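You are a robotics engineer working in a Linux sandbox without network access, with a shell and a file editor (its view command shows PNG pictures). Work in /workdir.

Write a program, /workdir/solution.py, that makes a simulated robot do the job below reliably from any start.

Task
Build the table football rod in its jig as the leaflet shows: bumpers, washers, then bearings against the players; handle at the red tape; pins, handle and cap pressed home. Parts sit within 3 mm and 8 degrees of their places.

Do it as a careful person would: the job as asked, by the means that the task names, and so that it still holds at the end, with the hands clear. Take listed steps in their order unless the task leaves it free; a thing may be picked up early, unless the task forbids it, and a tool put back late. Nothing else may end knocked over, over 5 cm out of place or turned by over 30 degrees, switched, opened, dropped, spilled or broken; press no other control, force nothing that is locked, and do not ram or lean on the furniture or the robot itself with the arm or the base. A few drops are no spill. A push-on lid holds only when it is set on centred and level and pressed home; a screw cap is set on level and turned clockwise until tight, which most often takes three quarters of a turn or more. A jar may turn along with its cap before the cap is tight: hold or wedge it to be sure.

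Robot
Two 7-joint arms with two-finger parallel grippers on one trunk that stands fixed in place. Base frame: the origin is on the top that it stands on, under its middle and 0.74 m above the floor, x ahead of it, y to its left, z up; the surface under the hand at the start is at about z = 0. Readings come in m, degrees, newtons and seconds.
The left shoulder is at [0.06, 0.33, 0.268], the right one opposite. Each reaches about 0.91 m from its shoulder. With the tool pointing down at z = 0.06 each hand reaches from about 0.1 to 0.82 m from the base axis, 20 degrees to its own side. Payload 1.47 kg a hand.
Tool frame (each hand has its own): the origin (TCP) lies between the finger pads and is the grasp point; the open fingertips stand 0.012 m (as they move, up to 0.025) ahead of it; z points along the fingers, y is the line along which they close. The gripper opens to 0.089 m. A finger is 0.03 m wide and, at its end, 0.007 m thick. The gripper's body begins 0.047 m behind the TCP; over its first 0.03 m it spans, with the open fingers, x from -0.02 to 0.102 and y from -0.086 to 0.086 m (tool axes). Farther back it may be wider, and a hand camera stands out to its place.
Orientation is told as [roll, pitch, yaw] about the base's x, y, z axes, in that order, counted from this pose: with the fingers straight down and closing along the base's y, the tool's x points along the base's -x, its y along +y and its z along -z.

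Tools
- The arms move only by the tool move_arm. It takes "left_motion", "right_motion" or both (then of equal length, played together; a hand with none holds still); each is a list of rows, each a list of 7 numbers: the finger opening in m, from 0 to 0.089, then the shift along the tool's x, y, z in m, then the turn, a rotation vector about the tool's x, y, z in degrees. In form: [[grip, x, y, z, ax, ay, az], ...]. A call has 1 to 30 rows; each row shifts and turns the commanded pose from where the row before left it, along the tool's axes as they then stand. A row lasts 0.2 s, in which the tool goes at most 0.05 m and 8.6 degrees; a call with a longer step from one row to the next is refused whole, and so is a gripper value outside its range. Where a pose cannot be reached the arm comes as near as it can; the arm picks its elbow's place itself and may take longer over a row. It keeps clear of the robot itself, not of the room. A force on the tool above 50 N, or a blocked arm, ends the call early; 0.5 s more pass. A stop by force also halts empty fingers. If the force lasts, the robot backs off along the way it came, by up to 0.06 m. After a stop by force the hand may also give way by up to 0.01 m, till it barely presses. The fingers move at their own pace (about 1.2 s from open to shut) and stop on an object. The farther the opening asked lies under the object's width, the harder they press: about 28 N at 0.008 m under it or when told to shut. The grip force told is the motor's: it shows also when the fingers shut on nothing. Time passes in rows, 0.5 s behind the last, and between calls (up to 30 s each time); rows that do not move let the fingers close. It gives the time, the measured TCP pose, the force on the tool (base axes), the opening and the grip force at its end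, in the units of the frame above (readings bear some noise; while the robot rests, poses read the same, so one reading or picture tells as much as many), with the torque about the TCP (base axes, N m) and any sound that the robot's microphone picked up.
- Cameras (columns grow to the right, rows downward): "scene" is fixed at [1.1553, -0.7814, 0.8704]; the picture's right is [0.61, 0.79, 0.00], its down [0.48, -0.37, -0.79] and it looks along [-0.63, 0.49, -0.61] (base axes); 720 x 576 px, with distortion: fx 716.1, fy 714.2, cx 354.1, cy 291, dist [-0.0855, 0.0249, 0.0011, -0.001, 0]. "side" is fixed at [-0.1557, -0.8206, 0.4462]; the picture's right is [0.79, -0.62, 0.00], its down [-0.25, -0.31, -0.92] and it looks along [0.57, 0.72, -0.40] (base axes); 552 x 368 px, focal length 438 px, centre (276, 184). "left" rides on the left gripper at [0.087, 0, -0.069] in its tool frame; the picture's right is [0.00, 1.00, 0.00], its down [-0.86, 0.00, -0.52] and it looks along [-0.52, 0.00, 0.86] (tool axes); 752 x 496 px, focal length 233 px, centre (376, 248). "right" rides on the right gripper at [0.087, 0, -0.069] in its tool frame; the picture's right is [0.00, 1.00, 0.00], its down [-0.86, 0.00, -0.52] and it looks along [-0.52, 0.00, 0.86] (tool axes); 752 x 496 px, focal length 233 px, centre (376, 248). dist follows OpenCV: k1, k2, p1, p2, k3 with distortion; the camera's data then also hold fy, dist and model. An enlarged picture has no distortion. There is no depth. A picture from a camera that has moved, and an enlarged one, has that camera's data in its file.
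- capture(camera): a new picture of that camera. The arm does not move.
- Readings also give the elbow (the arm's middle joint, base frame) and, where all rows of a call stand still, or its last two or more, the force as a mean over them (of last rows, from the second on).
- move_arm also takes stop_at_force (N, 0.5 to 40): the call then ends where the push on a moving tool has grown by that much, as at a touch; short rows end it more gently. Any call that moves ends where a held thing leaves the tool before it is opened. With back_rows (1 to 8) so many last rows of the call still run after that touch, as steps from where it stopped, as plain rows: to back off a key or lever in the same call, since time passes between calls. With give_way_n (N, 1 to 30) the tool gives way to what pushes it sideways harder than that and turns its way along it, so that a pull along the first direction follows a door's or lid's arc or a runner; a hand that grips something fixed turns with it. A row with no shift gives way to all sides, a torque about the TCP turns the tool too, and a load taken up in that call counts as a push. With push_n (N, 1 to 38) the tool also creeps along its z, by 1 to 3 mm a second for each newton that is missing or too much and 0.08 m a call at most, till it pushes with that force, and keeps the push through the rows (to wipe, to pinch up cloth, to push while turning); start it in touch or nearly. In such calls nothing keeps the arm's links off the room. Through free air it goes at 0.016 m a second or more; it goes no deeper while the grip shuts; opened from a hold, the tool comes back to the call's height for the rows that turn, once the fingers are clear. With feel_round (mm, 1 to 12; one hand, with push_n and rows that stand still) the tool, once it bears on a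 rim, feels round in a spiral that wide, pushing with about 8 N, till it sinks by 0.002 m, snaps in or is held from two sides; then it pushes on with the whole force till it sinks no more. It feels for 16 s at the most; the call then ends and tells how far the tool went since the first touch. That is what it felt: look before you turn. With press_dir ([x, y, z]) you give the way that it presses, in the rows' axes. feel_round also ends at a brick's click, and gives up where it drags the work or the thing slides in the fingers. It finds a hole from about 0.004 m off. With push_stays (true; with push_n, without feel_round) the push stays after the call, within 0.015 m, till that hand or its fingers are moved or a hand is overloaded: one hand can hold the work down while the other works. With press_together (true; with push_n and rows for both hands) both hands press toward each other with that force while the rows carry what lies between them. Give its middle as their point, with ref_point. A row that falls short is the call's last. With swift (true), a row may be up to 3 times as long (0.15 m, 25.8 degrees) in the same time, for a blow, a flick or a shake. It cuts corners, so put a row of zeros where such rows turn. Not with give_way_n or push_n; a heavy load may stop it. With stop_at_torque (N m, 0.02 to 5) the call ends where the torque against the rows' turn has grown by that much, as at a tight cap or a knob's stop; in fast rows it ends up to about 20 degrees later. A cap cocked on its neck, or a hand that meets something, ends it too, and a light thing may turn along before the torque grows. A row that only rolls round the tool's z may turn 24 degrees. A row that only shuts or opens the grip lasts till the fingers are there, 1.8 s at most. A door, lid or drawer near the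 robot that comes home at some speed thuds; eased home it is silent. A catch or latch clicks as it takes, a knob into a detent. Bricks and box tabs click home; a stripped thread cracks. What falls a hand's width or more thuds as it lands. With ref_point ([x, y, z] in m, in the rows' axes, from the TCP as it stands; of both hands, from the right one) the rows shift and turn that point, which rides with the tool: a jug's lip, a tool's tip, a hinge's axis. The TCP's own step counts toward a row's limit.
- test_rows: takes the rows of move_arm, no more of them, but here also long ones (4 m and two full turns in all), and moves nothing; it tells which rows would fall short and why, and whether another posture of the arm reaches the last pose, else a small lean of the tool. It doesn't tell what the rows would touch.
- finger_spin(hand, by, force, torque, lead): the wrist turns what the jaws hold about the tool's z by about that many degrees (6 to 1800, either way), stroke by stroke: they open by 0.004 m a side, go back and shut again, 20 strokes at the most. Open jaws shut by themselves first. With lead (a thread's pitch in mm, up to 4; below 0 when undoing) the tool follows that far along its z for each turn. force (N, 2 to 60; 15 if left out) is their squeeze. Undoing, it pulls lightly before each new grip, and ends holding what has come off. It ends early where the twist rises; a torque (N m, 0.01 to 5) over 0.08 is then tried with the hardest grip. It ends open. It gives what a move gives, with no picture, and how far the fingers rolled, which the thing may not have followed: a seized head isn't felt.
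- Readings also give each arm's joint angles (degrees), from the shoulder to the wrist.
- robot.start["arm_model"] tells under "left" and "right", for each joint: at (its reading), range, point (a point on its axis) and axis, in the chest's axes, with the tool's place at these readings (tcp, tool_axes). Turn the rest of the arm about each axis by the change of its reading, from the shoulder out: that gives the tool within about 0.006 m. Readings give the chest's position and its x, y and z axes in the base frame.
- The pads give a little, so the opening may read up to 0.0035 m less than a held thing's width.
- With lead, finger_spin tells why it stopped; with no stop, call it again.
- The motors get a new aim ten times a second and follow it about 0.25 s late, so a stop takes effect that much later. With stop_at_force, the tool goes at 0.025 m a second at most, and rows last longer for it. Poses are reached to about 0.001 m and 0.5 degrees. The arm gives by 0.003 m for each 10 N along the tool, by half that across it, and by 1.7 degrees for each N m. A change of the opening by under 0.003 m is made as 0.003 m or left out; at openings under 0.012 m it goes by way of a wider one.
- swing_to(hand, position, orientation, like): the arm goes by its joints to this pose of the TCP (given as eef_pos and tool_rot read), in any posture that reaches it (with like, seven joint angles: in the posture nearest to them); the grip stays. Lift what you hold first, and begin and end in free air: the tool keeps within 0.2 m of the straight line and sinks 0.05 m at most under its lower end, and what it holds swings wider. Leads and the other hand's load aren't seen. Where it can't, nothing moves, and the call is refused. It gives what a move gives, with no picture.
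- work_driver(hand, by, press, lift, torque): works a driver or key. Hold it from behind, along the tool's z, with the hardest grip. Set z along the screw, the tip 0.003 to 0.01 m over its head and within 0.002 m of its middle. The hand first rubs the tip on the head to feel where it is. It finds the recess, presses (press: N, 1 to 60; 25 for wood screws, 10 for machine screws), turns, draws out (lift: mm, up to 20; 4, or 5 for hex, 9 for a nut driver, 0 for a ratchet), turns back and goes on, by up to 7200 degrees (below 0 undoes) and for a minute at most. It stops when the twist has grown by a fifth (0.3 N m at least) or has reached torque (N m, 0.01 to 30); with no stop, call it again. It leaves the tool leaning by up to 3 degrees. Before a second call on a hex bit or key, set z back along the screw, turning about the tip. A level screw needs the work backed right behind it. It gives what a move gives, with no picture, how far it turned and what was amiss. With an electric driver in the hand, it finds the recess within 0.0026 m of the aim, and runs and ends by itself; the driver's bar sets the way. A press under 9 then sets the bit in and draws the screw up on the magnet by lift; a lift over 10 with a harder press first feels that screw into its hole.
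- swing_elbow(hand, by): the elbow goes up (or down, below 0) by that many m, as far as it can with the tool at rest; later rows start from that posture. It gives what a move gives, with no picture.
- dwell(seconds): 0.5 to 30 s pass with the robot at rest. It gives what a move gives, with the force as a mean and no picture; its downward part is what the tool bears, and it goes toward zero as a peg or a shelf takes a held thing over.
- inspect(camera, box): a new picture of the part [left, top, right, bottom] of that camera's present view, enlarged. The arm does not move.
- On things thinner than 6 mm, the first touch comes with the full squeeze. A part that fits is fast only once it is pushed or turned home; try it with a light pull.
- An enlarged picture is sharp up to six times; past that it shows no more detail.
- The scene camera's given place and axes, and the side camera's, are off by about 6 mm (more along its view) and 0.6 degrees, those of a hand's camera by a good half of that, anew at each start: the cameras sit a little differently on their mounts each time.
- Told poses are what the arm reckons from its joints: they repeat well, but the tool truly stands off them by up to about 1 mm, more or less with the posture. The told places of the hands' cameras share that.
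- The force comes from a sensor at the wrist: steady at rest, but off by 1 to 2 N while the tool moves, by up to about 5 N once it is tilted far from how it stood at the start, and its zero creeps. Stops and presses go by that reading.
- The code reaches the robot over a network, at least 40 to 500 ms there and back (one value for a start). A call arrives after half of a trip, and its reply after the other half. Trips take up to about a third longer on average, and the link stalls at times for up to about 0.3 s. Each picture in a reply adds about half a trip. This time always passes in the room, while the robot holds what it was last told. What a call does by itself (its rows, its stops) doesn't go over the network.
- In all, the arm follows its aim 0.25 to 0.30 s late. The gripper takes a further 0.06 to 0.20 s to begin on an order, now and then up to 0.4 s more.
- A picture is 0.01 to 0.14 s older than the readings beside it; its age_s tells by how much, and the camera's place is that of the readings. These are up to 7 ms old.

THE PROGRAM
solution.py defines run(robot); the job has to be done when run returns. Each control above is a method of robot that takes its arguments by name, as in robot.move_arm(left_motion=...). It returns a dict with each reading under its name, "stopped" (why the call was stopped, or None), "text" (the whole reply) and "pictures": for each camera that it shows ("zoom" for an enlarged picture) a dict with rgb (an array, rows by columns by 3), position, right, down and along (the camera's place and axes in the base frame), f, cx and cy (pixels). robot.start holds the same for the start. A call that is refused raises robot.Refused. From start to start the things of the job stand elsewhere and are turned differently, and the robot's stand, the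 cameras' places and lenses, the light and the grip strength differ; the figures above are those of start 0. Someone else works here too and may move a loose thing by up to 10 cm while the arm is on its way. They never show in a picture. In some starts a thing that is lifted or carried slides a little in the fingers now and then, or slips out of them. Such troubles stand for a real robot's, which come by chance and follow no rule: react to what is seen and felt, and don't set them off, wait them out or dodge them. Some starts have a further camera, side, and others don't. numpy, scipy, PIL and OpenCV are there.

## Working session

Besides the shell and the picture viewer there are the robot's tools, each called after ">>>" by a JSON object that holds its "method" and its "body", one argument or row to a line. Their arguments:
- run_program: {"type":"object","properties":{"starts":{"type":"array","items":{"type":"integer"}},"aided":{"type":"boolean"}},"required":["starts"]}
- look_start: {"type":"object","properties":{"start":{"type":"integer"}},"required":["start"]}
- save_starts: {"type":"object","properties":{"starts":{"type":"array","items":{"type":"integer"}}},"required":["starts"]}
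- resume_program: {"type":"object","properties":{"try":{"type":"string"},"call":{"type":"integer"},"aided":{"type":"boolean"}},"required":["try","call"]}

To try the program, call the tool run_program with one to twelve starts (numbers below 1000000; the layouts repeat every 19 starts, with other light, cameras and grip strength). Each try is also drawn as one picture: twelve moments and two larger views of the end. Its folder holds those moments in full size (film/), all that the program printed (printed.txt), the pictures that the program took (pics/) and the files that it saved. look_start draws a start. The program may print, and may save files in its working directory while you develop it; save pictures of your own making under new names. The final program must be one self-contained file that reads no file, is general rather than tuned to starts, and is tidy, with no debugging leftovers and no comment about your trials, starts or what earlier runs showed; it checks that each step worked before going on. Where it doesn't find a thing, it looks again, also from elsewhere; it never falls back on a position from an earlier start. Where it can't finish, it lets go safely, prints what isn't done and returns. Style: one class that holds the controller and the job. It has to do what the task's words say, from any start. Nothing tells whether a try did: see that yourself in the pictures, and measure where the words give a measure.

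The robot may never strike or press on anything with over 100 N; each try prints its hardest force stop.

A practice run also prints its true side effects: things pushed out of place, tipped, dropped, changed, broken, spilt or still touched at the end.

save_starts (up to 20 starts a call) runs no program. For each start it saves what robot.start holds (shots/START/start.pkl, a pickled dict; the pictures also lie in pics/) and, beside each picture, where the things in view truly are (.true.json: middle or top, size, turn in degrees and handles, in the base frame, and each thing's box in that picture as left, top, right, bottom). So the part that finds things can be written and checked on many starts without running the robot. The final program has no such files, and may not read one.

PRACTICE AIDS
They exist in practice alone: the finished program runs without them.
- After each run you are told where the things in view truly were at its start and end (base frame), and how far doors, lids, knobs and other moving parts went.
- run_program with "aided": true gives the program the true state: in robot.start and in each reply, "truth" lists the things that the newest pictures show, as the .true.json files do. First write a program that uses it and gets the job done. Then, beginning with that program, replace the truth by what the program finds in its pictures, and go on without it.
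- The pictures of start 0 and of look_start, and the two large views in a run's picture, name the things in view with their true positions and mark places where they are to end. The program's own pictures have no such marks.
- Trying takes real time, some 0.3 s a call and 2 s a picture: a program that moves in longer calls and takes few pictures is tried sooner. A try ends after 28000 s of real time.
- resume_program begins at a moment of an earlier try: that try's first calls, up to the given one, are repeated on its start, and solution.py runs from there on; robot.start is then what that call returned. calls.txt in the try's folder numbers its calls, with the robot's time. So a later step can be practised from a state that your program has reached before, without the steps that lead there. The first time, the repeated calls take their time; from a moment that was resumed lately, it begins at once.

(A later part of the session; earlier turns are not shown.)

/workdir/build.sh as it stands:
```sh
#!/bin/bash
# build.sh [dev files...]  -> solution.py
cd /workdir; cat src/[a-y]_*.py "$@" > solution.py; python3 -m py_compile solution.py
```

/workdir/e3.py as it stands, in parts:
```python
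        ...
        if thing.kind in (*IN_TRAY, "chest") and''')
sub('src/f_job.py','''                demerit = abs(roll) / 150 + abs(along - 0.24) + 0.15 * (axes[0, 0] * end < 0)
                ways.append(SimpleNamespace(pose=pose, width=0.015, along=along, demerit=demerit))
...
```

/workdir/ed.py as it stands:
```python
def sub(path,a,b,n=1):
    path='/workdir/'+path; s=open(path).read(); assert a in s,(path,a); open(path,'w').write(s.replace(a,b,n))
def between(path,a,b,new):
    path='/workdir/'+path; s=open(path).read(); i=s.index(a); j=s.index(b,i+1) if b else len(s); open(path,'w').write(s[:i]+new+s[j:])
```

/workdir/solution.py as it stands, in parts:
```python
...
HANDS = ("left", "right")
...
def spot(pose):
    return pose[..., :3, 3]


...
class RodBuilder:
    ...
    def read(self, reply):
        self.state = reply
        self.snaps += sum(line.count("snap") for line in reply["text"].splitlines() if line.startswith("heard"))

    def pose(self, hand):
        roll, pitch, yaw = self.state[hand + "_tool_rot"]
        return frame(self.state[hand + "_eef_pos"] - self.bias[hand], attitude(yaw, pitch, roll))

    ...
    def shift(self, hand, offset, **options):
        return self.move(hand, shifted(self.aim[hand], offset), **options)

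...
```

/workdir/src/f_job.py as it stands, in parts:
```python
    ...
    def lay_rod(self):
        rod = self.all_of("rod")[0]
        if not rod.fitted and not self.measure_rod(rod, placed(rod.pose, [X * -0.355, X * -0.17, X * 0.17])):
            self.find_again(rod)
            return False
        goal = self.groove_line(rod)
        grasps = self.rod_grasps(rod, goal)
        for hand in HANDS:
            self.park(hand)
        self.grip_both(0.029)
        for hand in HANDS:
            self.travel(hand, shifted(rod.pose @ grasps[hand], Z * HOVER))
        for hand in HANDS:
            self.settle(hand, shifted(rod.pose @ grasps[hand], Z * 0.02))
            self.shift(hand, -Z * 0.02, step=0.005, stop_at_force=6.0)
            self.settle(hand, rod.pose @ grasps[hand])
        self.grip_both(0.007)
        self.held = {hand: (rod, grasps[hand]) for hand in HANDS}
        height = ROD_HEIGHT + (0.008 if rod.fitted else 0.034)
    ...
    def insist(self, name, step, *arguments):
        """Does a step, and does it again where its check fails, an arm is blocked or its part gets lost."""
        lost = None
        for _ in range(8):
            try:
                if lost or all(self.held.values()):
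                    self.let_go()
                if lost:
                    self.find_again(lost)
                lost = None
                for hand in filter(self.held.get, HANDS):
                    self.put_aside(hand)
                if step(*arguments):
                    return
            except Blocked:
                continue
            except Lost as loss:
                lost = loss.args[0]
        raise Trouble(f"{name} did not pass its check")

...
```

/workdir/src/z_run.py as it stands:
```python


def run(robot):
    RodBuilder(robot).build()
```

```bash
cd /workdir && cat src/d_vision.py
```

```text
    def survey(self, stands=STANDS):
        """Pictures of the whole work top, taken by both hands from high up."""
        views = []
        for ahead, aside, pitch in stands:
            for hand in sorted(HANDS, key=lambda hand: SIDE[hand] * spot(self.pose(hand))[1]):
                self.travel(hand, frame([ahead, SIDE[hand] * aside, 0.30], attitude(180.0, pitch)))
            views += [self.enlarge(hand, [left, 0, left + 440, 290]) for hand in HANDS for left in (0, 312)]
        return views

    def screw_views(self, hand):
        """Pictures of the jig's screws from all round."""
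        jig, views = self.all_of("jig")[0], []
        self.park(OTHER[hand])
        for along, yaw, slant, distance in ((0, 180, 0, 0.22), (1, 90, 25, 0.2), (-1, 90, -10, 0.2),
                                            (0, 180, 30, 0.27), (-1, 270, 25, 0.2), (1, 270, -10, 0.2)):
            point = placed(jig.pose, SCREWS.mean(0) + Y * along * SCREWS[:, 1].max())
            self.travel(hand, self.viewpoint(hand, point, distance, yaw, slant))
            views.append(self.snap(hand, point, 0.15 if along else 0.22))
        return views

    def calibrate(self, views):
        """Finds the jig's place, how each camera sits on its hand and how far each arm is off."""
        jig, seen = self.all_of("jig")[0], []
        for view in views:
            for screw in SCREWS:
                pose = jig.pose @ frame(screw)
                if in_view(view, spot(pose), 25.0):
                    pose = search(view, "screw", [pose], 0.012)[0]
                    pose, mark = fit([view], "screw", pose, (3, 3, 0, 0, 0, 0), reach=0.002)
                    if mark > FAIR:
                        seen.append((view, screw, project(view, spot(pose))))
        if min(sum(view.hand == hand for view, _, _ in seen) for hand in HANDS) < 6:
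            raise Trouble("the jig's screws were not seen")
        sigma = np.array([0.02, 0.02, 0, 0, 0, 0.03] + ([0.0035] * 3 + [0.007] * 3 + [0.0006, 0.0006, 0.001]) * 2)

        def unpack(values):
            jig_error, *errors = np.split(values * sigma, [6, 15])
            return (jig.pose @ twist(jig_error), {hand: twist(error[:6]) for hand, error in zip(HANDS, errors)},
                    {hand: error[6:] for hand, error in zip(HANDS, errors)})

        def misses(values):
            pose, mount_error, bias = unpack(values)
            rows = [values]
            for view, screw, pixel in seen:
                local = placed(inverse(view.pose @ mount_error[view.hand]), placed(pose, screw) + bias[view.hand])
                rows.append((local[:2] - (pixel - view.centre) * local[2] / view.f) / 0.0003)
            return np.concatenate(rows)

        values = least_squares(misses, np.zeros(len(sigma)), loss="soft_l1", f_scale=2.0).x
        values = least_squares(misses, values, loss="cauchy", f_scale=2.5).x
        jig.pose, self.mount_error, self.bias = unpack(values)
        self.aim = {hand: shifted(self.aim[hand], -self.bias[hand]) for hand in HANDS}

    # ------------------------------------------------------------------ finding things

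    def all_of(self, kind):
        return [thing for thing in self.things if thing.kind == kind]

    def scenery(self, point, reach, skip=()):
        """The known pieces round a point."""
        return [(pose, part) for pose, part in self.pieces(skip) if np.linalg.norm(gap_to(pose, part, point)) < reach]

    def ground(self, point):
        """The height of the board or of the table under a point."""
        boards = [(thing.pose, DRAWINGS[thing.kind][0]) for thing in self.all_of("jig") + self.all_of("tray")]
        return max([0.0] + [part.high[2] for pose, part in boards if not gap_to(pose, part, point)[:2].any()])

    def resting(self, kind, pose):
        """The pose after a pin's shank has sunk onto the table or onto the edge of a board, unless it is propped up."""
        if kind != "pin" or upright(pose):
            return pose
        level, lengths = frame(spot(pose), level_axes(pose)), np.linspace(0.008, 0.032, 9)
        rises = [self.ground(point) + 0.002 - spot(pose)[2] for point in placed(level, np.outer(lengths, X))]
        least = np.degrees(np.arctan2(rises, lengths)).max()
        return pose if slope(axis(pose, 0)) > least + 10.0 else level @ frame(axes=turn(Y, -least))

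    def squared(self, kind, pose):
        """A freely measured pose without the roll of a round part, and without a slight tilt or gap to the ground."""
        if not askew(kind, pose):
            rise = slope(axis(pose, 0))
            rise -= wrap(rise, 90.0) * (abs(wrap(rise, 90.0)) < 6.0 and kind != "pin")
            pose = self.resting(kind, frame(spot(pose), level_axes(pose) @ turn(Y, -rise)))
        gap = corners_of(kind, pose)[:, 2].min() - self.ground(spot(pose))
        return self.resting(kind, shifted(pose, -Z * gap * (abs(gap) < 0.002)))

    def turnings(self, kind, pose, point, turns):
        return [self.resting(kind, trial) for trial in turned_about(pose, point, np.array(turns))]

    def taken(self, point, kind, skip):
        """Whether a patch at this point belongs to a thing that is known already."""
        skip = list(skip) + ([] if kind in FIXTURES else self.all_of("jig") + self.all_of("tray"))
        skip += self.all_of("rod") if kind == "rest" else []
        return any(np.linalg.norm(gap_to(pose, part, [*point[:2], placed(pose, part.middle)[2]])) < 0.002
                   for pose, part in self.walls + self.pieces(skip))

    def has_room(self, kind, pose, skip):
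        """Whether a part could lie so without being inside another thing, or being a known one."""
        if any(np.linalg.norm(spot(pose) - spot(thing.pose)) < 0.008 for thing in self.all_of(kind)
               if thing.name not in [other.name for other in skip]):
            return False
        skip = list(skip) + self.all_of("leaflet") + (self.all_of("tray") if kind in IN_TRAY else [])
        return self.clearance(corners_of(kind, pose)[None], 0.0, skip)[0] > -0.0025

    def match(self, views, kind, lie, place, skip=()):
        """Fits a thing that lies so to the patch at a place. Returns its pose and a mark."""
        span, step, reach = SWEEPS.get(kind, (180.0, 12.0, 0.0075))
        corners = corners_of(kind)
        lying = shifted(lie, -placed(lie, np.array(KIT[kind].patch) * MM) * [1, 1, 0])
        foot = frame([*place[:2], 0.0 if kind in FIXTURES else self.ground(place)])
        scenery = self.scenery(spot(foot @ lying), np.linalg.norm(corners, axis=1).max() + 0.05, skip)

        def merit(view):
            steepness = unit(spot(view.pose) - place)[2]
            return in_view(view, place, 15.0) * (0.1 + in_view(view, placed(foot @ lying, corners)).mean()) * steepness

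        stands = {}
        for view in sorted(filter(merit, views), key=merit, reverse=True):
            stands.setdefault(tuple(spot(view.pose).round(2)), view)
        views = list(stands.values())[:3]
        views = [view for view in views if merit(view) > 0.6 * merit(views[0])]
        best = foot @ lying, 0.0
        for view in views[:2]:
            pose = search(view, kind, self.turnings(kind, foot @ lying, place, np.arange(-span, span, step)), reach, scenery)[0]
            turns = self.turnings(kind, pose, placed(pose, np.array(KIT[kind].patch) * MM), (0.0, -0.4 * step, 0.4 * step))
            pose = search(view, kind, turns, max(0.0045, reach / 5), scenery)[0]
            spread = (reach / 2 / MM, reach / 2 / MM, 0, 0, 0, step / 2)
            result = fit([view] if kind == "jig" else views, kind, pose, spread, scenery, reach=max(0.003, reach / 4))
            best = max(best, result, key=lambda result: result[1])
            if not FAIR / 3 < best[1] < KIT[kind].sure:
                break
        return best

    def detect(self, views, kind, lie, count, skip=(), beyond=False):
        """Marks and poses for up to so many things of a kind that lie so in the views, besides the known ones."""
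        entry = KIT[kind]
        height = placed(lie, np.array(entry.patch) * MM)[2] + (0.003 if kind in IN_TRAY else 0.0)
        size = 1.8 * DRAWINGS[kind][0].high[1:] if upright(lie) else np.array(entry.size) * MM
        places = [placed(tray.pose, [x * MM, y * MM, height + 0.003]) for tray in self.all_of("tray")
                  for nest, x, y, _, _ in NESTS if nest == kind]
        places += list(patches(views, entry.colours, size, height, self.table | beyond))
        peaks = (place for place in places if not self.taken(place, kind, skip))
        found = []
        for _, place in zip(range(4 + 6 * count), peaks):
            pose, mark = self.match(views, kind, lie, place, skip)
            if mark > entry.sure / 2 and (kind in FIXTURES or self.has_room(kind, pose, skip)):
                found = sorted(found + [(mark, pose)], key=lambda result: -result[0])
                found = [(mark, pose) for index, (mark, pose) in enumerate(found) if not any(
                    np.linalg.norm(spot(pose) - spot(other)) < max(size) for _, other in found[:index])]
            if sum(mark > entry.sure for mark, _ in found) >= count:
                break
        return found[:count]

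    def note(self, views, kinds):
        """Adds the things of these kinds that the views show and that are not known yet."""
        for kind in kinds:
            known = len(self.all_of(kind))
            if known < KIT[kind].count:
                for number, (mark, pose) in enumerate(self.detect(views, kind, LIES[kind], KIT[kind].count - known), known + 1):
                    self.things.append(SimpleNamespace(name=f"{kind} {number}", kind=kind, pose=LIES[kind], fitted=False,
                                                       doubtful=mark < KIT[kind].sure and kind in GRIPS))
                    self.update(self.things[-1], pose)

    def overlook(self, point, distance, span, **wishes):
        """A picture from above a point, in a list that is empty where no hand gets there."""
        hand = self.visit(point, distance, **wishes)
        return [self.snap(hand, point, span)] if hand else []

    def sweep(self):
        """Closer pictures of the whole work top, piece by piece."""
        return [view for index, aside in enumerate(np.arange(-0.54, 0.55, 0.18))
                for ahead in (0.16, 0.36, 0.54)[::1 if index % 2 else -1]
                for view in self.overlook(np.array([ahead, aside, 0.0]), 0.26, 0.3)]

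    def take_stock(self):
        """Finds the jig, calibrates the cameras on it, and finds everything else."""
        views = self.survey()
        self.table = table_top(views)
        self.note(views, ["jig"])
        if not self.things:
            views += self.survey(OTHER_STANDS)
            self.note(views, ["jig"])
        if not self.things:
            raise Trouble("the jig was not found")
        self.calibrate([view for hand in HANDS for view in self.screw_views(hand)])
        for view in views:
            view.pose = shifted(view.pose @ self.mount_error[view.hand], -self.bias[view.hand])
        self.note(views, KIT)
        for look in (lambda: self.survey(OTHER_STANDS), self.sweep):
            if self.missing():
                self.note(look(), KIT)
        if self.missing():
            raise Trouble("not found: " + ", ".join(self.missing()))
        for thing in self.things:
            if thing.doubtful:
                self.find_again(thing)

    def missing(self):
        return [kind for kind in KIT if kind not in ("pin block", "rest", "dish") and len(self.all_of(kind)) < KIT[kind].count]

    def look_round(self, thing, place, reach):
        """Seeks a part near a place, whichever way up it lies and on whatever. Returns False if it is not there."""
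        kind, place = thing.kind, place * [1, 1, 0] + Z * 0.02
        span, views = 2 * (reach + extent(kind)[1]), []
        for slant in (0.0, 35.0, 35.0, 35.0):
            views += self.overlook(place, 0.2, span, slants=(slant,), unlike=views)
        if views:
            pose, mark = hunt(views, kind, place, reach, self.scenery(place, span, [thing]) + self.walls)
            if mark > 0.38:
                self.update(thing, self.squared(kind, pose))
                thing.fitted = kind in IN_TRAY and any(
                    rod.fitted and np.linalg.norm(placed(inverse(rod.pose), spot(pose))[1:]) < 0.004 for rod in self.all_of("rod"))
                return True
        return False

    def find_again(self, thing):
        """Looks for a thing that is not where it was: nearby, all over the table, and then as far beyond it as the
        thing may have rolled. Checks finds from close by."""
        kind, last, refuted = thing.kind, spot(thing.pose) * [1, 1, 0], []
        lies = [LIES[kind]] + ([UPENDED[kind]] if kind in UPENDED else [])
        thing.fitted = False
        if kind in GRIPS and self.look_round(thing, last, 0.08):
            return
        for look, roll in ((lambda: self.overlook(last, 0.28, 0.34), 0.0), (self.survey, 0.0),
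                           (lambda: self.survey(OTHER_STANDS), 0.4), (self.sweep, 0.4)):
            views, beyond = look(), np.linalg.norm(level_grid(0.0) - last, axis=2) < roll
            finds = [find for lie in lies for find in self.detect(views, kind, lie, 2 + len(refuted), [thing], beyond)]
            for first_mark, pose in sorted(finds, key=lambda find: -find[0])[:3 + len(refuted)]:
                place = placed(pose, np.array(KIT[kind].patch) * MM)
                if all(np.linalg.norm(place - other) > 0.02 for other in refuted):
                    close = self.overlook(place, 0.19, 2 * extent(kind)[1] + 0.06)
                    pose, mark = max((self.match(close, kind, lie, place, [thing]) for lie in lies), key=lambda find: find[1])
                    needed = np.clip(1.3 - first_mark / KIT[kind].sure, 0.55, 0.75) * KIT[kind].sure
                    if kind in GRIPS and mark > 0.7 * needed and self.look_round(thing, place, 0.03):
                        return
                    if mark > needed:
                        self.update(thing, pose)
                        return
                    refuted.append(place)
        raise Trouble(f"the {kind} was not found again")

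    def update(self, thing, pose):
        """A part that looks alike from both ends is taken to point about as before, or down."""
        if thing.kind in (*IN_TRAY, "chest") and axis(pose, 0) @ (axis(thing.pose, 0) - 0.3 * Z) < 0:
            pose = pose @ END_FOR_END
        thing.pose = pose

    # ------------------------------------------------------------------ close looks

    def in_the_way(self, thing):
        """The pieces round a thing and in the hands, which may hide it or lie behind it."""
        middle, radius = extent(thing.kind)
        return self.scenery(placed(thing.pose, middle), radius + 0.04, [thing]) + [
            (self.held_pose(hand), part) for hand in HANDS if self.held[hand] for part in DRAWINGS[self.held[hand][0].kind]]

    def measure(self, view, thing, spread, turns=(0.0,), reach=0.009):
        """Corrects a thing's pose by a close view. Returns False if it is not about where it should be."""
        middle, scenery = placed(thing.pose, extent(thing.kind)[0]), self.in_the_way(thing)
        axes = np.eye(3) if upright(thing.pose) else level_axes(thing.pose)
        plane = axes[:, 0], axes[:, 1] * (spread[1] >= spread[0] / 2)
        found = search(view, thing.kind, self.turnings(thing.kind, thing.pose, middle, turns), reach, scenery, plane)[0]
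        pose, mark = max((fit([view], thing.kind, pose, spread, scenery, axes, 0.002) for pose in (thing.pose, found)),
                         key=lambda result: result[1])
        if mark > 0.6 * KIT[thing.kind].sure:
            thing.pose = pose
        return mark > 0.6 * KIT[thing.kind].sure

    def look_at(self, hand, thing, spread, turns=(0.0,), reach=0.009):
        middle, radius = extent(thing.kind)
        return self.measure(self.snap(hand, placed(thing.pose, middle), 2 * radius + 0.035), thing, spread, turns, reach)

    def confirm(self, hand, thing, spread, reach=0.009):
        """Whether a thing is about where it should be, seen from here or else from elsewhere. If not, it is sought."""
        if hand and self.look_at(hand, thing, spread, reach=reach):
            return True
        for slant in (0.0, 30.0):
            hand = self.visit(spot(thing.pose), 0.19, slants=(slant,))
            if hand and self.look_at(hand, thing, spread, reach=reach):
                return True
        self.find_again(thing)
        return False

    def look_in_hand(self, hand, toward=None):
        """Measures how the held thing sits in the fingers. Returns the view, which may take in a point too,
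        or None if the thing has slid too far to be measured."""
        thing, tool, pose = self.held[hand][0], self.pose(hand), self.held_pose(hand)
        middle, radius = extent(thing.kind)
        middle = placed(pose, middle)
        toward = middle if toward is None else toward
        view = self.snap(hand, (middle + toward) / 2, 2 * radius + 0.025 + np.linalg.norm(toward - middle) / 2)
        scenery = self.scenery(middle, radius + 0.1)
        pinch = placed(tool, Z * (tip_reach(self.width(hand)) - 0.005))
        firm = fit([view], thing.kind, pose, (1.2, 0.3, 1.2, 0.3, 1.5, 0.7), scenery, tool[:3, :3], 0.002)
        pivots = float(not upright(pose))
        turns = np.unique(np.array([0.0, -7.0, 7.0, -14.0, 14.0, -24.0, 24.0]) * pivots)
        slid = search(view, thing.kind, turned_about(pose, pinch, turns, axis(tool, 1)), 0.009, scenery, (Z, np.zeros(3)))[0]
        slid = fit([view], thing.kind, slid, (2, 0.3, 3 * pivots, 0.3, 6 * pivots, 1), scenery, tool[:3, :3], 0.003)
        shown = [mark * len(outline(view, thing.kind, pose, scenery).points) for pose, mark in (firm, slid)]
        margin = 0.08 + (thing.kind != "pin") * angle_between(slid[0], pose) / 200
        found, mark = slid if slid[1] > firm[1] + margin and shown[1] > shown[0] else firm
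        if mark < (FAIR if thing.kind == "pin" else 1.75 * FAIR):
            return None
        self.held[hand] = thing, inverse(found) @ tool
        return None if apart(found @ inverse(pose) @ frame(pinch), frame(pinch), 0.0045, 9.0) else view
```

```bash
cd /workdir && cat > e1.py <<'E'
from ed import *
sub('src/f_job.py','''        for hand in HANDS:
            if self.held[hand]:
                self.shift(hand, -Z * spot(self.pose(hand))[2], step=0.005, stop_at_force=3.0)
''','''        for hand in filter(self.held.get, HANDS):
            with suppress(Blocked, Lost):
                self.shift(hand, -Z * spot(self.pose(hand))[2], step=0.005, stop_at_force=3.0)
''')
E
python3 e1.py && ./build.sh src/z_run.py && python3 -c "import ast;t=ast.parse(open('solution.py').read());print([n.name for n in t.body if isinstance(n,ast.ClassDef)])" && python3 -m pyflakes solution.py 2>&1 | head; wc -l solution.py; grep -n "open(\|pickle\|imwrite\|print(" solution.py; cp -r src src_bak10; cp solution.py final_a.py
```

```text
['Trouble', 'Lost', 'Blocked', 'RodBuilder']
python3.13: No module named pyflakes
2162 solution.py
2152:                print(f"All parts are on their seats and pressed, but {self.snaps} of {PUSH_FITS} push fits were heard to snap.")
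2154:            print(f"Stopped: {trouble}. Not done: " + ", ".join(step[0] for step in steps))
```

>>> {"method": "run_program", "body": {
  "starts": [342,343,344,345,346,347]
}}

```text
start 342: the program ran to its end; ended at 1906 s after 1406 calls; force stops 0; side effects: none; picture: runs/088_start342/film.png
truly, at the start (base frame, m): football player middle [0.297, 0.191, 0.013], turned -80.0 degrees; player chest middle [0.409, -0.06, 0.007], turned 160.0 degrees; football player middle [0.39, 0.269, 0.013], turned -92.0 degrees; player chest middle [0.125, 0.084, 0.007], turned 155.0 degrees; football player middle [0.366, 0.362, 0.013], turned -84.0 degrees; player chest middle [0.454, -0.184, 0.007], turned 79.0 degrees; player rod middle [0.188, -0.07, 0.022], turned 90.0 degrees; rod bumper middle [0.405, -0.27, 0.019], turned 90.0 degrees; rod bumper middle [0.473, -0.27, 0.019], turned 90.0 degrees; rod washer middle [0.405, -0.318, 0.021], turned 90.0 degrees; rod washer middle [0.473, -0.318, 0.021], turned 90.0 degrees; rod bearing middle [0.405, -0.366, 0.025], turned -126.0 degrees; rod bearing middle [0.473, -0.366, 0.025], turned -126.0 degrees; end cap middle [0.473, -0.439, 0.017], turned -90.0 degrees; push pin middle [0.572, -0.318, 0.004], turned 173.0 degrees; push pin middle [0.611, -0.364, 0.004], turned 61.0 degrees
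truly, at the end (base frame, m): football player middle [0.295, 0.098, 0.049], turned -90.0 degrees; player chest middle [0.309, -0.072, 0.058], turned 91.0 degrees; football player middle [0.297, -0.241, 0.043], turned -90.0 degrees; player chest middle [0.308, 0.098, 0.062], turned 90.0 degrees; football player middle [0.296, -0.072, 0.048], turned -89.0 degrees; player chest middle [0.31, -0.241, 0.053], turned 91.0 degrees; player rod middle [0.309, -0.072, 0.05], turned 32.0 degrees; rod bumper middle [0.311, -0.273, 0.044], turned 32.0 degrees; rod bumper middle [0.308, 0.129, 0.055], turned 32.0 degrees; rod washer middle [0.311, -0.287, 0.044], turned 32.0 degrees; rod washer middle [0.308, 0.143, 0.055], turned 32.0 degrees; rod bearing middle [0.308, 0.159, 0.056], turned 177.0 degrees; rod bearing middle [0.311, -0.303, 0.043], turned 32.0 degrees; end cap middle [0.307, 0.364, 0.062], turned -37.0 degrees; push pin middle [0.308, 0.098, 0.059], turned -49.0 degrees; push pin middle [0.311, -0.241, 0.052], turned -73.0 degrees
All parts are on their seats and pressed, but 3 of 5 push fits were heard to snap.

start 343: the program ran to its end; ended at 2241 s after 1535 calls; force stops 3, the hardest at 56 N; side effects: none; picture: runs/088_start343/film.png
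truly, at the start (base frame, m): football player middle [0.438, 0.199, 0.013], turned -93.0 degrees; player chest middle [0.303, 0.251, 0.007], turned 52.0 degrees; football player middle [0.43, 0.268, 0.013], turned -97.0 degrees; player chest middle [0.119, -0.03, 0.007], turned -13.0 degrees; football player middle [0.413, 0.335, 0.013], turned 90.0 degrees; player chest middle [0.449, -0.074, 0.007], turned -114.0 degrees; player rod middle [0.188, -0.07, 0.022], turned 90.0 degrees; rod bumper middle [0.405, -0.27, 0.019], turned 90.0 degrees; rod bumper middle [0.473, -0.27, 0.019], turned 90.0 degrees; rod washer middle [0.405, -0.318, 0.021], turned 90.0 degrees; rod washer middle [0.473, -0.318, 0.021], turned 90.0 degrees; rod bearing middle [0.405, -0.366, 0.025], turned -126.0 degrees; rod bearing middle [0.473, -0.366, 0.025], turned -126.0 degrees; end cap middle [0.473, -0.439, 0.017], turned -90.0 degrees; push pin middle [0.402, -0.01, 0.004], turned 129.0 degrees; push pin middle [0.222, -0.249, 0.004], turned -77.0 degrees
truly, at the end (base frame, m): football player middle [0.297, 0.099, 0.043], turned -90.0 degrees; player chest middle [0.31, -0.24, 0.053], turned 90.0 degrees; football player middle [0.296, -0.071, 0.043], turned -90.0 degrees; player chest middle [0.311, -0.071, 0.053], turned -90.0 degrees; football player middle [0.296, -0.241, 0.043], turned -90.0 degrees; player chest middle [0.311, 0.099, 0.053], turned -90.0 degrees; player rod middle [0.31, -0.071, 0.045], turned 0.0 degrees; rod bumper middle [0.309, -0.272, 0.045], turned 0.0 degrees; rod bumper middle [0.311, 0.13, 0.045], turned 0.0 degrees; rod washer middle [0.311, 0.144, 0.045], turned 0.0 degrees; rod washer middle [0.309, -0.286, 0.045], turned 0.0 degrees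; rod bearing middle [0.311, 0.16, 0.045], turned 0.0 degrees; rod bearing middle [0.309, -0.302, 0.045], turned 0.0 degrees; end cap middle [0.311, 0.364, 0.045], turned -180.0 degrees; push pin middle [0.31, -0.241, 0.052], turned 53.0 degrees; push pin middle [0.311, 0.099, 0.052], turned -57.0 degrees
All parts are on their seats and pressed, but 4 of 5 push fits were heard to snap.

start 344: the program ran to its end; ended at 1766 s after 1275 calls; force stops 0; side effects: none; picture: runs/088_start344/film.png
truly, at the start (base frame, m): football player middle [0.381, 0.153, 0.013], turned -87.0 degrees; player chest middle [0.592, 0.162, 0.007], turned -164.0 degrees; football player middle [0.367, 0.235, 0.013], turned -96.0 degrees; player chest middle [0.408, -0.003, 0.007], turned -168.0 degrees; football player middle [0.528, 0.382, 0.013], turned 160.0 degrees; player chest middle [0.45, -0.238, 0.007], turned -22.0 degrees; player rod middle [0.188, -0.12, 0.022], turned 90.0 degrees; rod bumper middle [0.405, -0.32, 0.019], turned 90.0 degrees; rod bumper middle [0.473, -0.32, 0.019], turned 90.0 degrees; rod washer middle [0.405, -0.368, 0.021], turned 90.0 degrees; rod washer middle [0.473, -0.368, 0.021], turned 90.0 degrees; rod bearing middle [0.405, -0.416, 0.025], turned -126.0 degrees; rod bearing middle [0.473, -0.416, 0.025], turned -126.0 degrees; end cap middle [0.473, -0.489, 0.017], turned -90.0 degrees; push pin middle [0.233, -0.396, 0.004], turned 176.0 degrees; push pin middle [0.229, -0.353, 0.004], turned -141.0 degrees
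truly, at the end (base frame, m): football player middle [0.296, -0.29, 0.043], turned -90.0 degrees; player chest middle [0.309, -0.12, 0.053], turned -90.0 degrees; football player middle [0.295, 0.049, 0.043], turned -90.0 degrees; player chest middle [0.31, -0.29, 0.053], turned -90.0 degrees; football player middle [0.296, -0.12, 0.043], turned -90.0 degrees; player chest middle [0.309, 0.049, 0.053], turned -90.0 degrees; player rod middle [0.31, -0.12, 0.045], turned -180.0 degrees; rod bumper middle [0.309, 0.081, 0.045], turned -180.0 degrees; rod bumper middle [0.31, -0.321, 0.045], turned 180.0 degrees; rod washer middle [0.309, 0.095, 0.045], turned -180.0 degrees; rod washer middle [0.31, -0.335, 0.045], turned -180.0 degrees; rod bearing middle [0.309, 0.111, 0.045], turned -180.0 degrees; rod bearing middle [0.31, -0.351, 0.045], turned -180.0 degrees; end cap middle [0.309, 0.315, 0.045], turned -1.0 degrees; push pin middle [0.31, -0.12, 0.052], turned 134.0 degrees; push pin middle [0.31, -0.29, 0.051], turned 105.0 degrees
All parts are on their seats and pressed, but 4 of 5 push fits were heard to snap.

start 345: the program ran to its end; ended at 1676 s after 1208 calls; force stops 0; side effects: none; picture: runs/088_start345/film.png
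truly, at the start (base frame, m): football player middle [0.475, 0.2, 0.013], turned -107.0 degrees; player chest middle [0.405, 0.127, 0.007], turned -94.0 degrees; football player middle [0.375, 0.283, 0.013], turned -82.0 degrees; player chest middle [0.461, -0.121, 0.007], turned -74.0 degrees; football player middle [0.361, 0.359, 0.013], turned 95.0 degrees; player chest middle [0.424, 0.04, 0.007], turned 1.0 degrees; player rod middle [0.188, -0.07, 0.022], turned 90.0 degrees; rod bumper middle [0.405, -0.27, 0.019], turned 90.0 degrees; rod bumper middle [0.473, -0.27, 0.019], turned 90.0 degrees; rod washer middle [0.405, -0.318, 0.021], turned 90.0 degrees; rod washer middle [0.473, -0.318, 0.021], turned 90.0 degrees; rod bearing middle [0.405, -0.366, 0.025], turned -126.0 degrees; rod bearing middle [0.473, -0.366, 0.025], turned -126.0 degrees; end cap middle [0.473, -0.439, 0.017], turned -90.0 degrees; push pin middle [0.106, 0.036, 0.004], turned 129.0 degrees; push pin middle [0.484, -0.232, 0.004], turned -34.0 degrees
truly, at the end (base frame, m): football player middle [0.296, -0.071, 0.043], turned -90.0 degrees; player chest middle [0.311, -0.24, 0.053], turned -90.0 degrees; football player middle [0.297, -0.241, 0.043], turned -90.0 degrees; player chest middle [0.31, 0.099, 0.053], turned -90.0 degrees; football player middle [0.296, 0.099, 0.043], turned -90.0 degrees; player chest middle [0.31, -0.071, 0.053], turned 90.0 degrees; player rod middle [0.31, -0.071, 0.045], turned -180.0 degrees; rod bumper middle [0.31, 0.13, 0.045], turned -180.0 degrees; rod bumper middle [0.311, -0.272, 0.045], turned -180.0 degrees; rod washer middle [0.31, 0.144, 0.045], turned 0.0 degrees; rod washer middle [0.311, -0.286, 0.045], turned -180.0 degrees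; rod bearing middle [0.311, -0.302, 0.045], turned -180.0 degrees; rod bearing middle [0.31, 0.16, 0.045], turned -180.0 degrees; end cap middle [0.309, 0.363, 0.045], turned -173.0 degrees; push pin middle [0.31, -0.071, 0.052], turned 16.0 degrees; push pin middle [0.309, 0.099, 0.051], turned -120.0 degrees
All parts are on their seats and pressed, but 4 of 5 push fits were heard to snap.

start 346: the program ran to its end; ended at 2301 s after 1455 calls; force stops 0; side effects: none; picture: runs/088_start346/film.png
truly, at the start (base frame, m): football player middle [0.363, 0.27, 0.013], turned -116.0 degrees; player chest middle [0.447, 0.073, 0.007], turned -115.0 degrees; football player middle [0.459, 0.374, 0.013], turned -70.0 degrees; player chest middle [0.253, 0.273, 0.007], turned -142.0 degrees; football player middle [0.294, 0.487, 0.013], turned -109.0 degrees; player chest middle [0.304, -0.214, 0.007], turned -50.0 degrees; player rod middle [0.188, 0.03, 0.022], turned 90.0 degrees; rod bumper middle [0.405, -0.17, 0.019], turned 90.0 degrees; rod bumper middle [0.473, -0.17, 0.019], turned 90.0 degrees; rod washer middle [0.405, -0.218, 0.021], turned 90.0 degrees; rod washer middle [0.473, -0.218, 0.021], turned 90.0 degrees; rod bearing middle [0.405, -0.266, 0.025], turned -126.0 degrees; rod bearing middle [0.473, -0.266, 0.025], turned -126.0 degrees; end cap middle [0.473, -0.339, 0.017], turned -90.0 degrees; push pin middle [0.081, -0.058, 0.004], turned 29.0 degrees; push pin middle [0.323, -0.271, 0.004], turned 115.0 degrees
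truly, at the end (base frame, m): football player middle [0.296, 0.2, 0.043], turned -90.0 degrees; player chest middle [0.31, -0.14, 0.053], turned -90.0 degrees; football player middle [0.296, -0.14, 0.043], turned -90.0 degrees; player chest middle [0.31, 0.2, 0.053], turned -90.0 degrees; football player middle [0.296, 0.03, 0.043], turned -90.0 degrees; player chest middle [0.309, 0.029, 0.053], turned -90.0 degrees; player rod middle [0.31, 0.03, 0.045], turned 0.0 degrees; rod bumper middle [0.31, -0.171, 0.045], turned -180.0 degrees; rod bumper middle [0.31, 0.231, 0.045], turned 0.0 degrees; rod washer middle [0.309, 0.244, 0.045], turned -180.0 degrees; rod washer middle [0.31, -0.185, 0.045], turned -180.0 degrees; rod bearing middle [0.309, 0.261, 0.045], turned 0.0 degrees; rod bearing middle [0.31, -0.201, 0.045], turned -180.0 degrees; end cap middle [0.309, 0.465, 0.045], turned 0.0 degrees; push pin middle [0.31, 0.2, 0.052], turned -119.0 degrees; push pin middle [0.31, -0.14, 0.051], turned 46.0 degrees
All parts are on their seats and pressed, but 4 of 5 push fits were heard to snap.

start 347: the program ran to its end; ended at 3242 s after 1877 calls; force stops 0; side effects: none; picture: runs/088_start347/film.png
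truly, at the start (base frame, m): football player middle [0.421, 0.15, 0.013], turned -90.0 degrees; player chest middle [0.587, 0.168, 0.007], turned 146.0 degrees; football player middle [0.385, 0.216, 0.013], turned -84.0 degrees; player chest middle [0.422, -0.002, 0.007], turned -139.0 degrees; football player middle [0.309, 0.324, 0.013], turned -72.0 degrees; player chest middle [0.421, -0.087, 0.007], turned -37.0 degrees; player rod middle [0.188, -0.12, 0.022], turned 90.0 degrees; rod bumper middle [0.405, -0.32, 0.019], turned 90.0 degrees; rod bumper middle [0.473, -0.32, 0.019], turned 90.0 degrees; rod washer middle [0.405, -0.368, 0.021], turned 90.0 degrees; rod washer middle [0.473, -0.368, 0.021], turned 90.0 degrees; rod bearing middle [0.405, -0.416, 0.025], turned -126.0 degrees; rod bearing middle [0.473, -0.416, 0.025], turned -126.0 degrees; end cap middle [0.473, -0.489, 0.017], turned -90.0 degrees; push pin middle [0.316, 0.103, 0.004], turned -7.0 degrees; push pin middle [0.083, -0.087, 0.004], turned -34.0 degrees
truly, at the end (base frame, m): football player middle [0.296, -0.12, 0.043], turned -90.0 degrees; player chest middle [0.309, 0.049, 0.053], turned 90.0 degrees; football player middle [0.297, -0.29, 0.043], turned -90.0 degrees; player chest middle [0.31, -0.29, 0.053], turned -90.0 degrees; football player middle [0.296, 0.05, 0.043], turned -90.0 degrees; player chest middle [0.31, -0.12, 0.053], turned -90.0 degrees; player rod middle [0.31, -0.121, 0.045], turned 0.0 degrees; rod bumper middle [0.309, 0.081, 0.045], turned -180.0 degrees; rod bumper middle [0.311, -0.322, 0.045], turned 0.0 degrees; rod washer middle [0.309, 0.094, 0.045], turned 0.0 degrees; rod washer middle [0.311, -0.336, 0.045], turned 0.0 degrees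; rod bearing middle [0.311, -0.352, 0.045], turned 0.0 degrees; rod bearing middle [0.309, 0.111, 0.045], turned 0.0 degrees; end cap middle [0.309, 0.314, 0.045], turned -178.0 degrees; push pin middle [0.311, -0.29, 0.051], turned 90.0 degrees; push pin middle [0.31, -0.12, 0.051], turned -46.0 degrees
All parts are on their seats and pressed, but 4 of 5 push fits were heard to snap.
```

View /workdir/runs/088_start342/film.png

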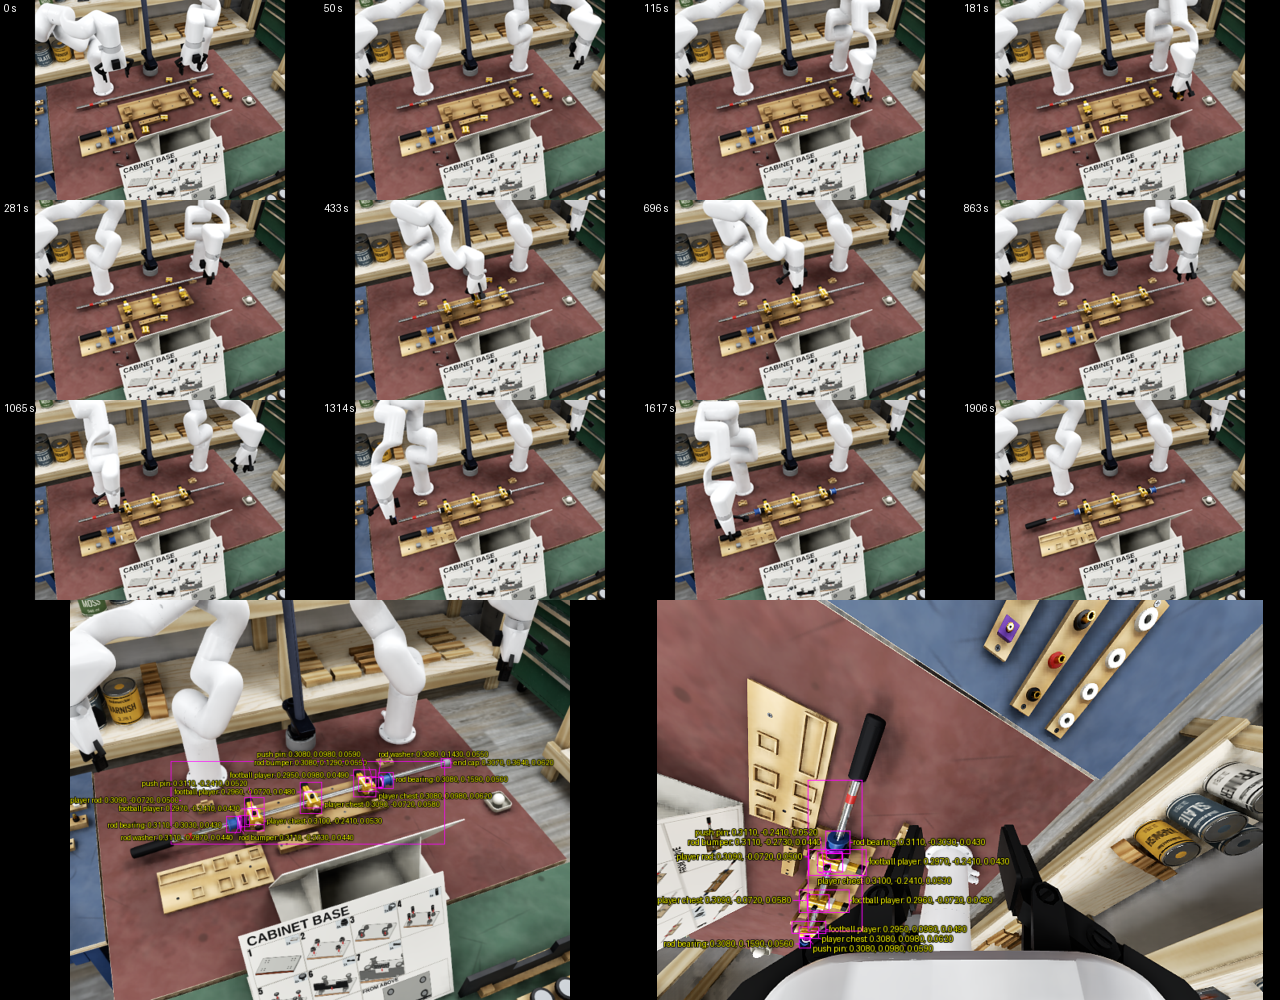

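```bash
cd /workdir; ls runs/088_start342 runs/088_start342/film; ls runs/088_start342/pics | wc -l; head -5 runs/088_start342/calls.txt | cut -c1-400; grep -n -i "snap\|heard" runs/088_start342/calls.txt | cut -c1-250; grep -n -i "stopped\|force stop" runs/088_start343/calls.txt | cut -c1-300 | head
```

```text
runs/088_start342:
calls.txt
film
film.png
pics
printed.txt
solution.py

runs/088_start342/film:
00_0s.png
01_50s.png
02_115s.png
03_181s.png
04_281s.png
05_433s.png
06_696s.png
07_863s.png
08_1065s.png
09_1314s.png
10_1617s.png
11_1906s.png
254
1 4.0 s swing_to
2 4.8 s move_arm
3 7.2 s swing_to
4 9.6 s swing_to
5 10.5 s move_arm
```

```bash
cd /workdir && ls runs/088_start342/pics | tail -40 | tr '\n' ' '; tail -130 runs/088_start342/calls.txt | awk '{printf "%s:%s:%s ",$1,$2,substr($4,1,4)}'; echo; cat runs/088_start342/pics/$(ls runs/088_start342/pics | grep json | tail -1) | head -c 600; cat runs/088_start343/printed.txt
```

```text
734_zoom.json 734_zoom.png 751_zoom.json 751_zoom.png 776_zoom.json 776_zoom.png 783_zoom.json 783_zoom.png 788_zoom.json 788_zoom.png 811_zoom.json 811_zoom.png 812_zoom.json 812_zoom.png 820_zoom.json 820_zoom.png 839_zoom.json 839_zoom.png 854_zoom.json 854_zoom.png 859_zoom.json 859_zoom.png 864_zoom.json 864_zoom.png 887_zoom.json 887_zoom.png 903_zoom.json 903_zoom.png 929_zoom.json 929_zoom.png 935_zoom.json 935_zoom.png 940_zoom.json 940_zoom.png 975_zoom.json 975_zoom.png 976_zoom.json 976_zoom.png 983_zoom.json 983_zoom.png 1277:1751.3:move 1278:1752.4:move 1279:1753.2:move 1280:1755.3:move 1281:1756.4:move 1282:1757.3:move 1283:1758.1:move 1284:1759.0:move 1285:1759.8:move 1286:1761.3:move 1287:1762.6:move 1288:1763.7:move 1289:1766.2:move 1290:1768.2:move 1291:1770.1:move 1292:1772.0:move 1293:1772.8:move 1294:1773.0:insp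 1295:1775.0:move 1296:1776.0:move 1297:1777.9:move 1298:1779.0:move 1299:1779.8:move 1300:1780.7:move 1301:1781.6:move 1302:1782.4:move 1303:1783.3:move 1304:1784.2:move 1305:1788.0:move 1306:1788.1:insp 1307:1789.1:move 1308:1790.2:move 1309:1791.3:move 1310:1792.9:move 1311:1793.0:insp 1312:1796.0:move 1313:1798.1:swin 1314:1800.5:swin 1315:1801.9:swin 1316:1803.3:swin 1317:1805.0:move 1318:1806.2:move 1319:1807.1:move 1320:1808.0:move 1321:1808.8:move 1322:1809.7:move 1323:1811.8:move 1324:1812.8:move 1325:1813.7:move 1326:1814.6:move 1327:1815.4:move 1328:1816.3:move 1329:1818.0:swin 1330:1819.7:swin 1331:1820.6:move 1332:1821.6:move 1333:1822.5:move 1334:1823.4:move 1335:1824.2:move 1336:1825.1:move 1337:1826.0:move 1338:1826.8:move 1339:1828.9:move 1340:1829.9:move 1341:1830.8:move 1342:1831.7:move 1343:1833.2:move 1344:1834.1:move 1345:1835.0:move 1346:1835.8:move 1347:1836.7:move 1348:1837.5:move 1349:1838.4:move 1350:1839.3:move 1351:1840.1:move 1352:1841.0:move 1353:1841.9:move 1354:1842.7:move 1355:1843.6:move 1356:1844.5:move 1357:1845.3:move 1358:1846.2:move 1359:1847.1:move 1360:1847.9:move 1361:1848.8:move 1362:1849.7:move 1363:1850.5:move 1364:1851.4:move 1365:1852.3:move 1366:1853.1:move 1367:1854.0:move 1368:1854.8:move 1369:1855.7:move 1370:1856.6:move 1371:1857.5:move 1372:1858.3:move 1373:1859.2:move 1374:1860.1:move 1375:1860.9:move 1376:1861.8:move 1377:1866.2:move 1378:1867.3:move 1379:1868.6:move 1380:1870.2:move 1381:1870.4:insp 1382:1872.5:swin 1383:1874.2:swin 1384:1875.0:move 1385:1877.3:swin 1386:1878.2:move 1387:1878.3:insp 1388:1878.5:insp 1389:1881.0:swin 1390:1883.0:swin 1391:1883.9:move 1392:1886.0:swin 1393:1888.0:swin 1394:1888.9:move 1395:1889.0:insp 1396:1891.7:swin 1397:1893.6:swin 1398:1894.6:move 1399:1894.8:insp 1400:1898.8:swin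 1401:1899.7:move 1402:1899.8:insp 1403:1901.9:swin 1404:1903.7:swin 1405:1905.6:swin 1406:1906.4:move 
{"position": [0.4726, -0.4512, 0.1598], "right": [-1.0, -0.0027, -0.0011], "down": [-0.0029, 0.8561, 0.5168], "along": [-0.0005, 0.5168, -0.8561], "f": 962.0, "cx": 371.9, "cy": 214.9, "age_s": 0.036}All parts are on their seats and pressed, but 4 of 5 push fits were heard to snap.
```

```bash
cd /workdir && cat > pv.py <<'E'
import sys,glob,cv2,numpy as np
run=sys.argv[1]; lo,hi=int(sys.argv[2]),int(sys.argv[3]); cols=int(sys.argv[4]) if len(sys.argv)>4 else 4; w=int(sys.argv[5]) if len(sys.argv)>5 else 400
fs=sorted((int(f.split('/')[-1].split('_')[0]),f) for f in glob.glob(f'runs/{run}/pics/*.png'))
fs=[x for x in fs if lo<=x[0]<=hi]; print([n for n,_ in fs])
h=int(w*.8); M=np.zeros((h*((len(fs)+cols-1)//cols),w*cols,3),np.uint8)
for j,(n,f) in enumerate(fs):
    im=cv2.imread(f); k=min(w/im.shape[1],h/im.shape[0]); im=cv2.resize(im,(int(im.shape[1]*k),int(im.shape[0]*k)),interpolation=cv2.INTER_AREA)
    cv2.putText(im,str(n),(3,16),0,.55,(0,255,255),1,cv2.LINE_AA); M[h*(j//cols):h*(j//cols)+im.shape[0],w*(j%cols):w*(j%cols)+im.shape[1]]=im
cv2.imwrite('pics/m0.png',M)
E
python3 pv.py 088_start342 1150 1500 5 360
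```

```text
[1157, 1170, 1175, 1216, 1217, 1225, 1244, 1300, 1305, 1310, 1325, 1335, 1360, 1372, 1378, 1448, 1454, 1455, 1463, 1467, 1470]
```

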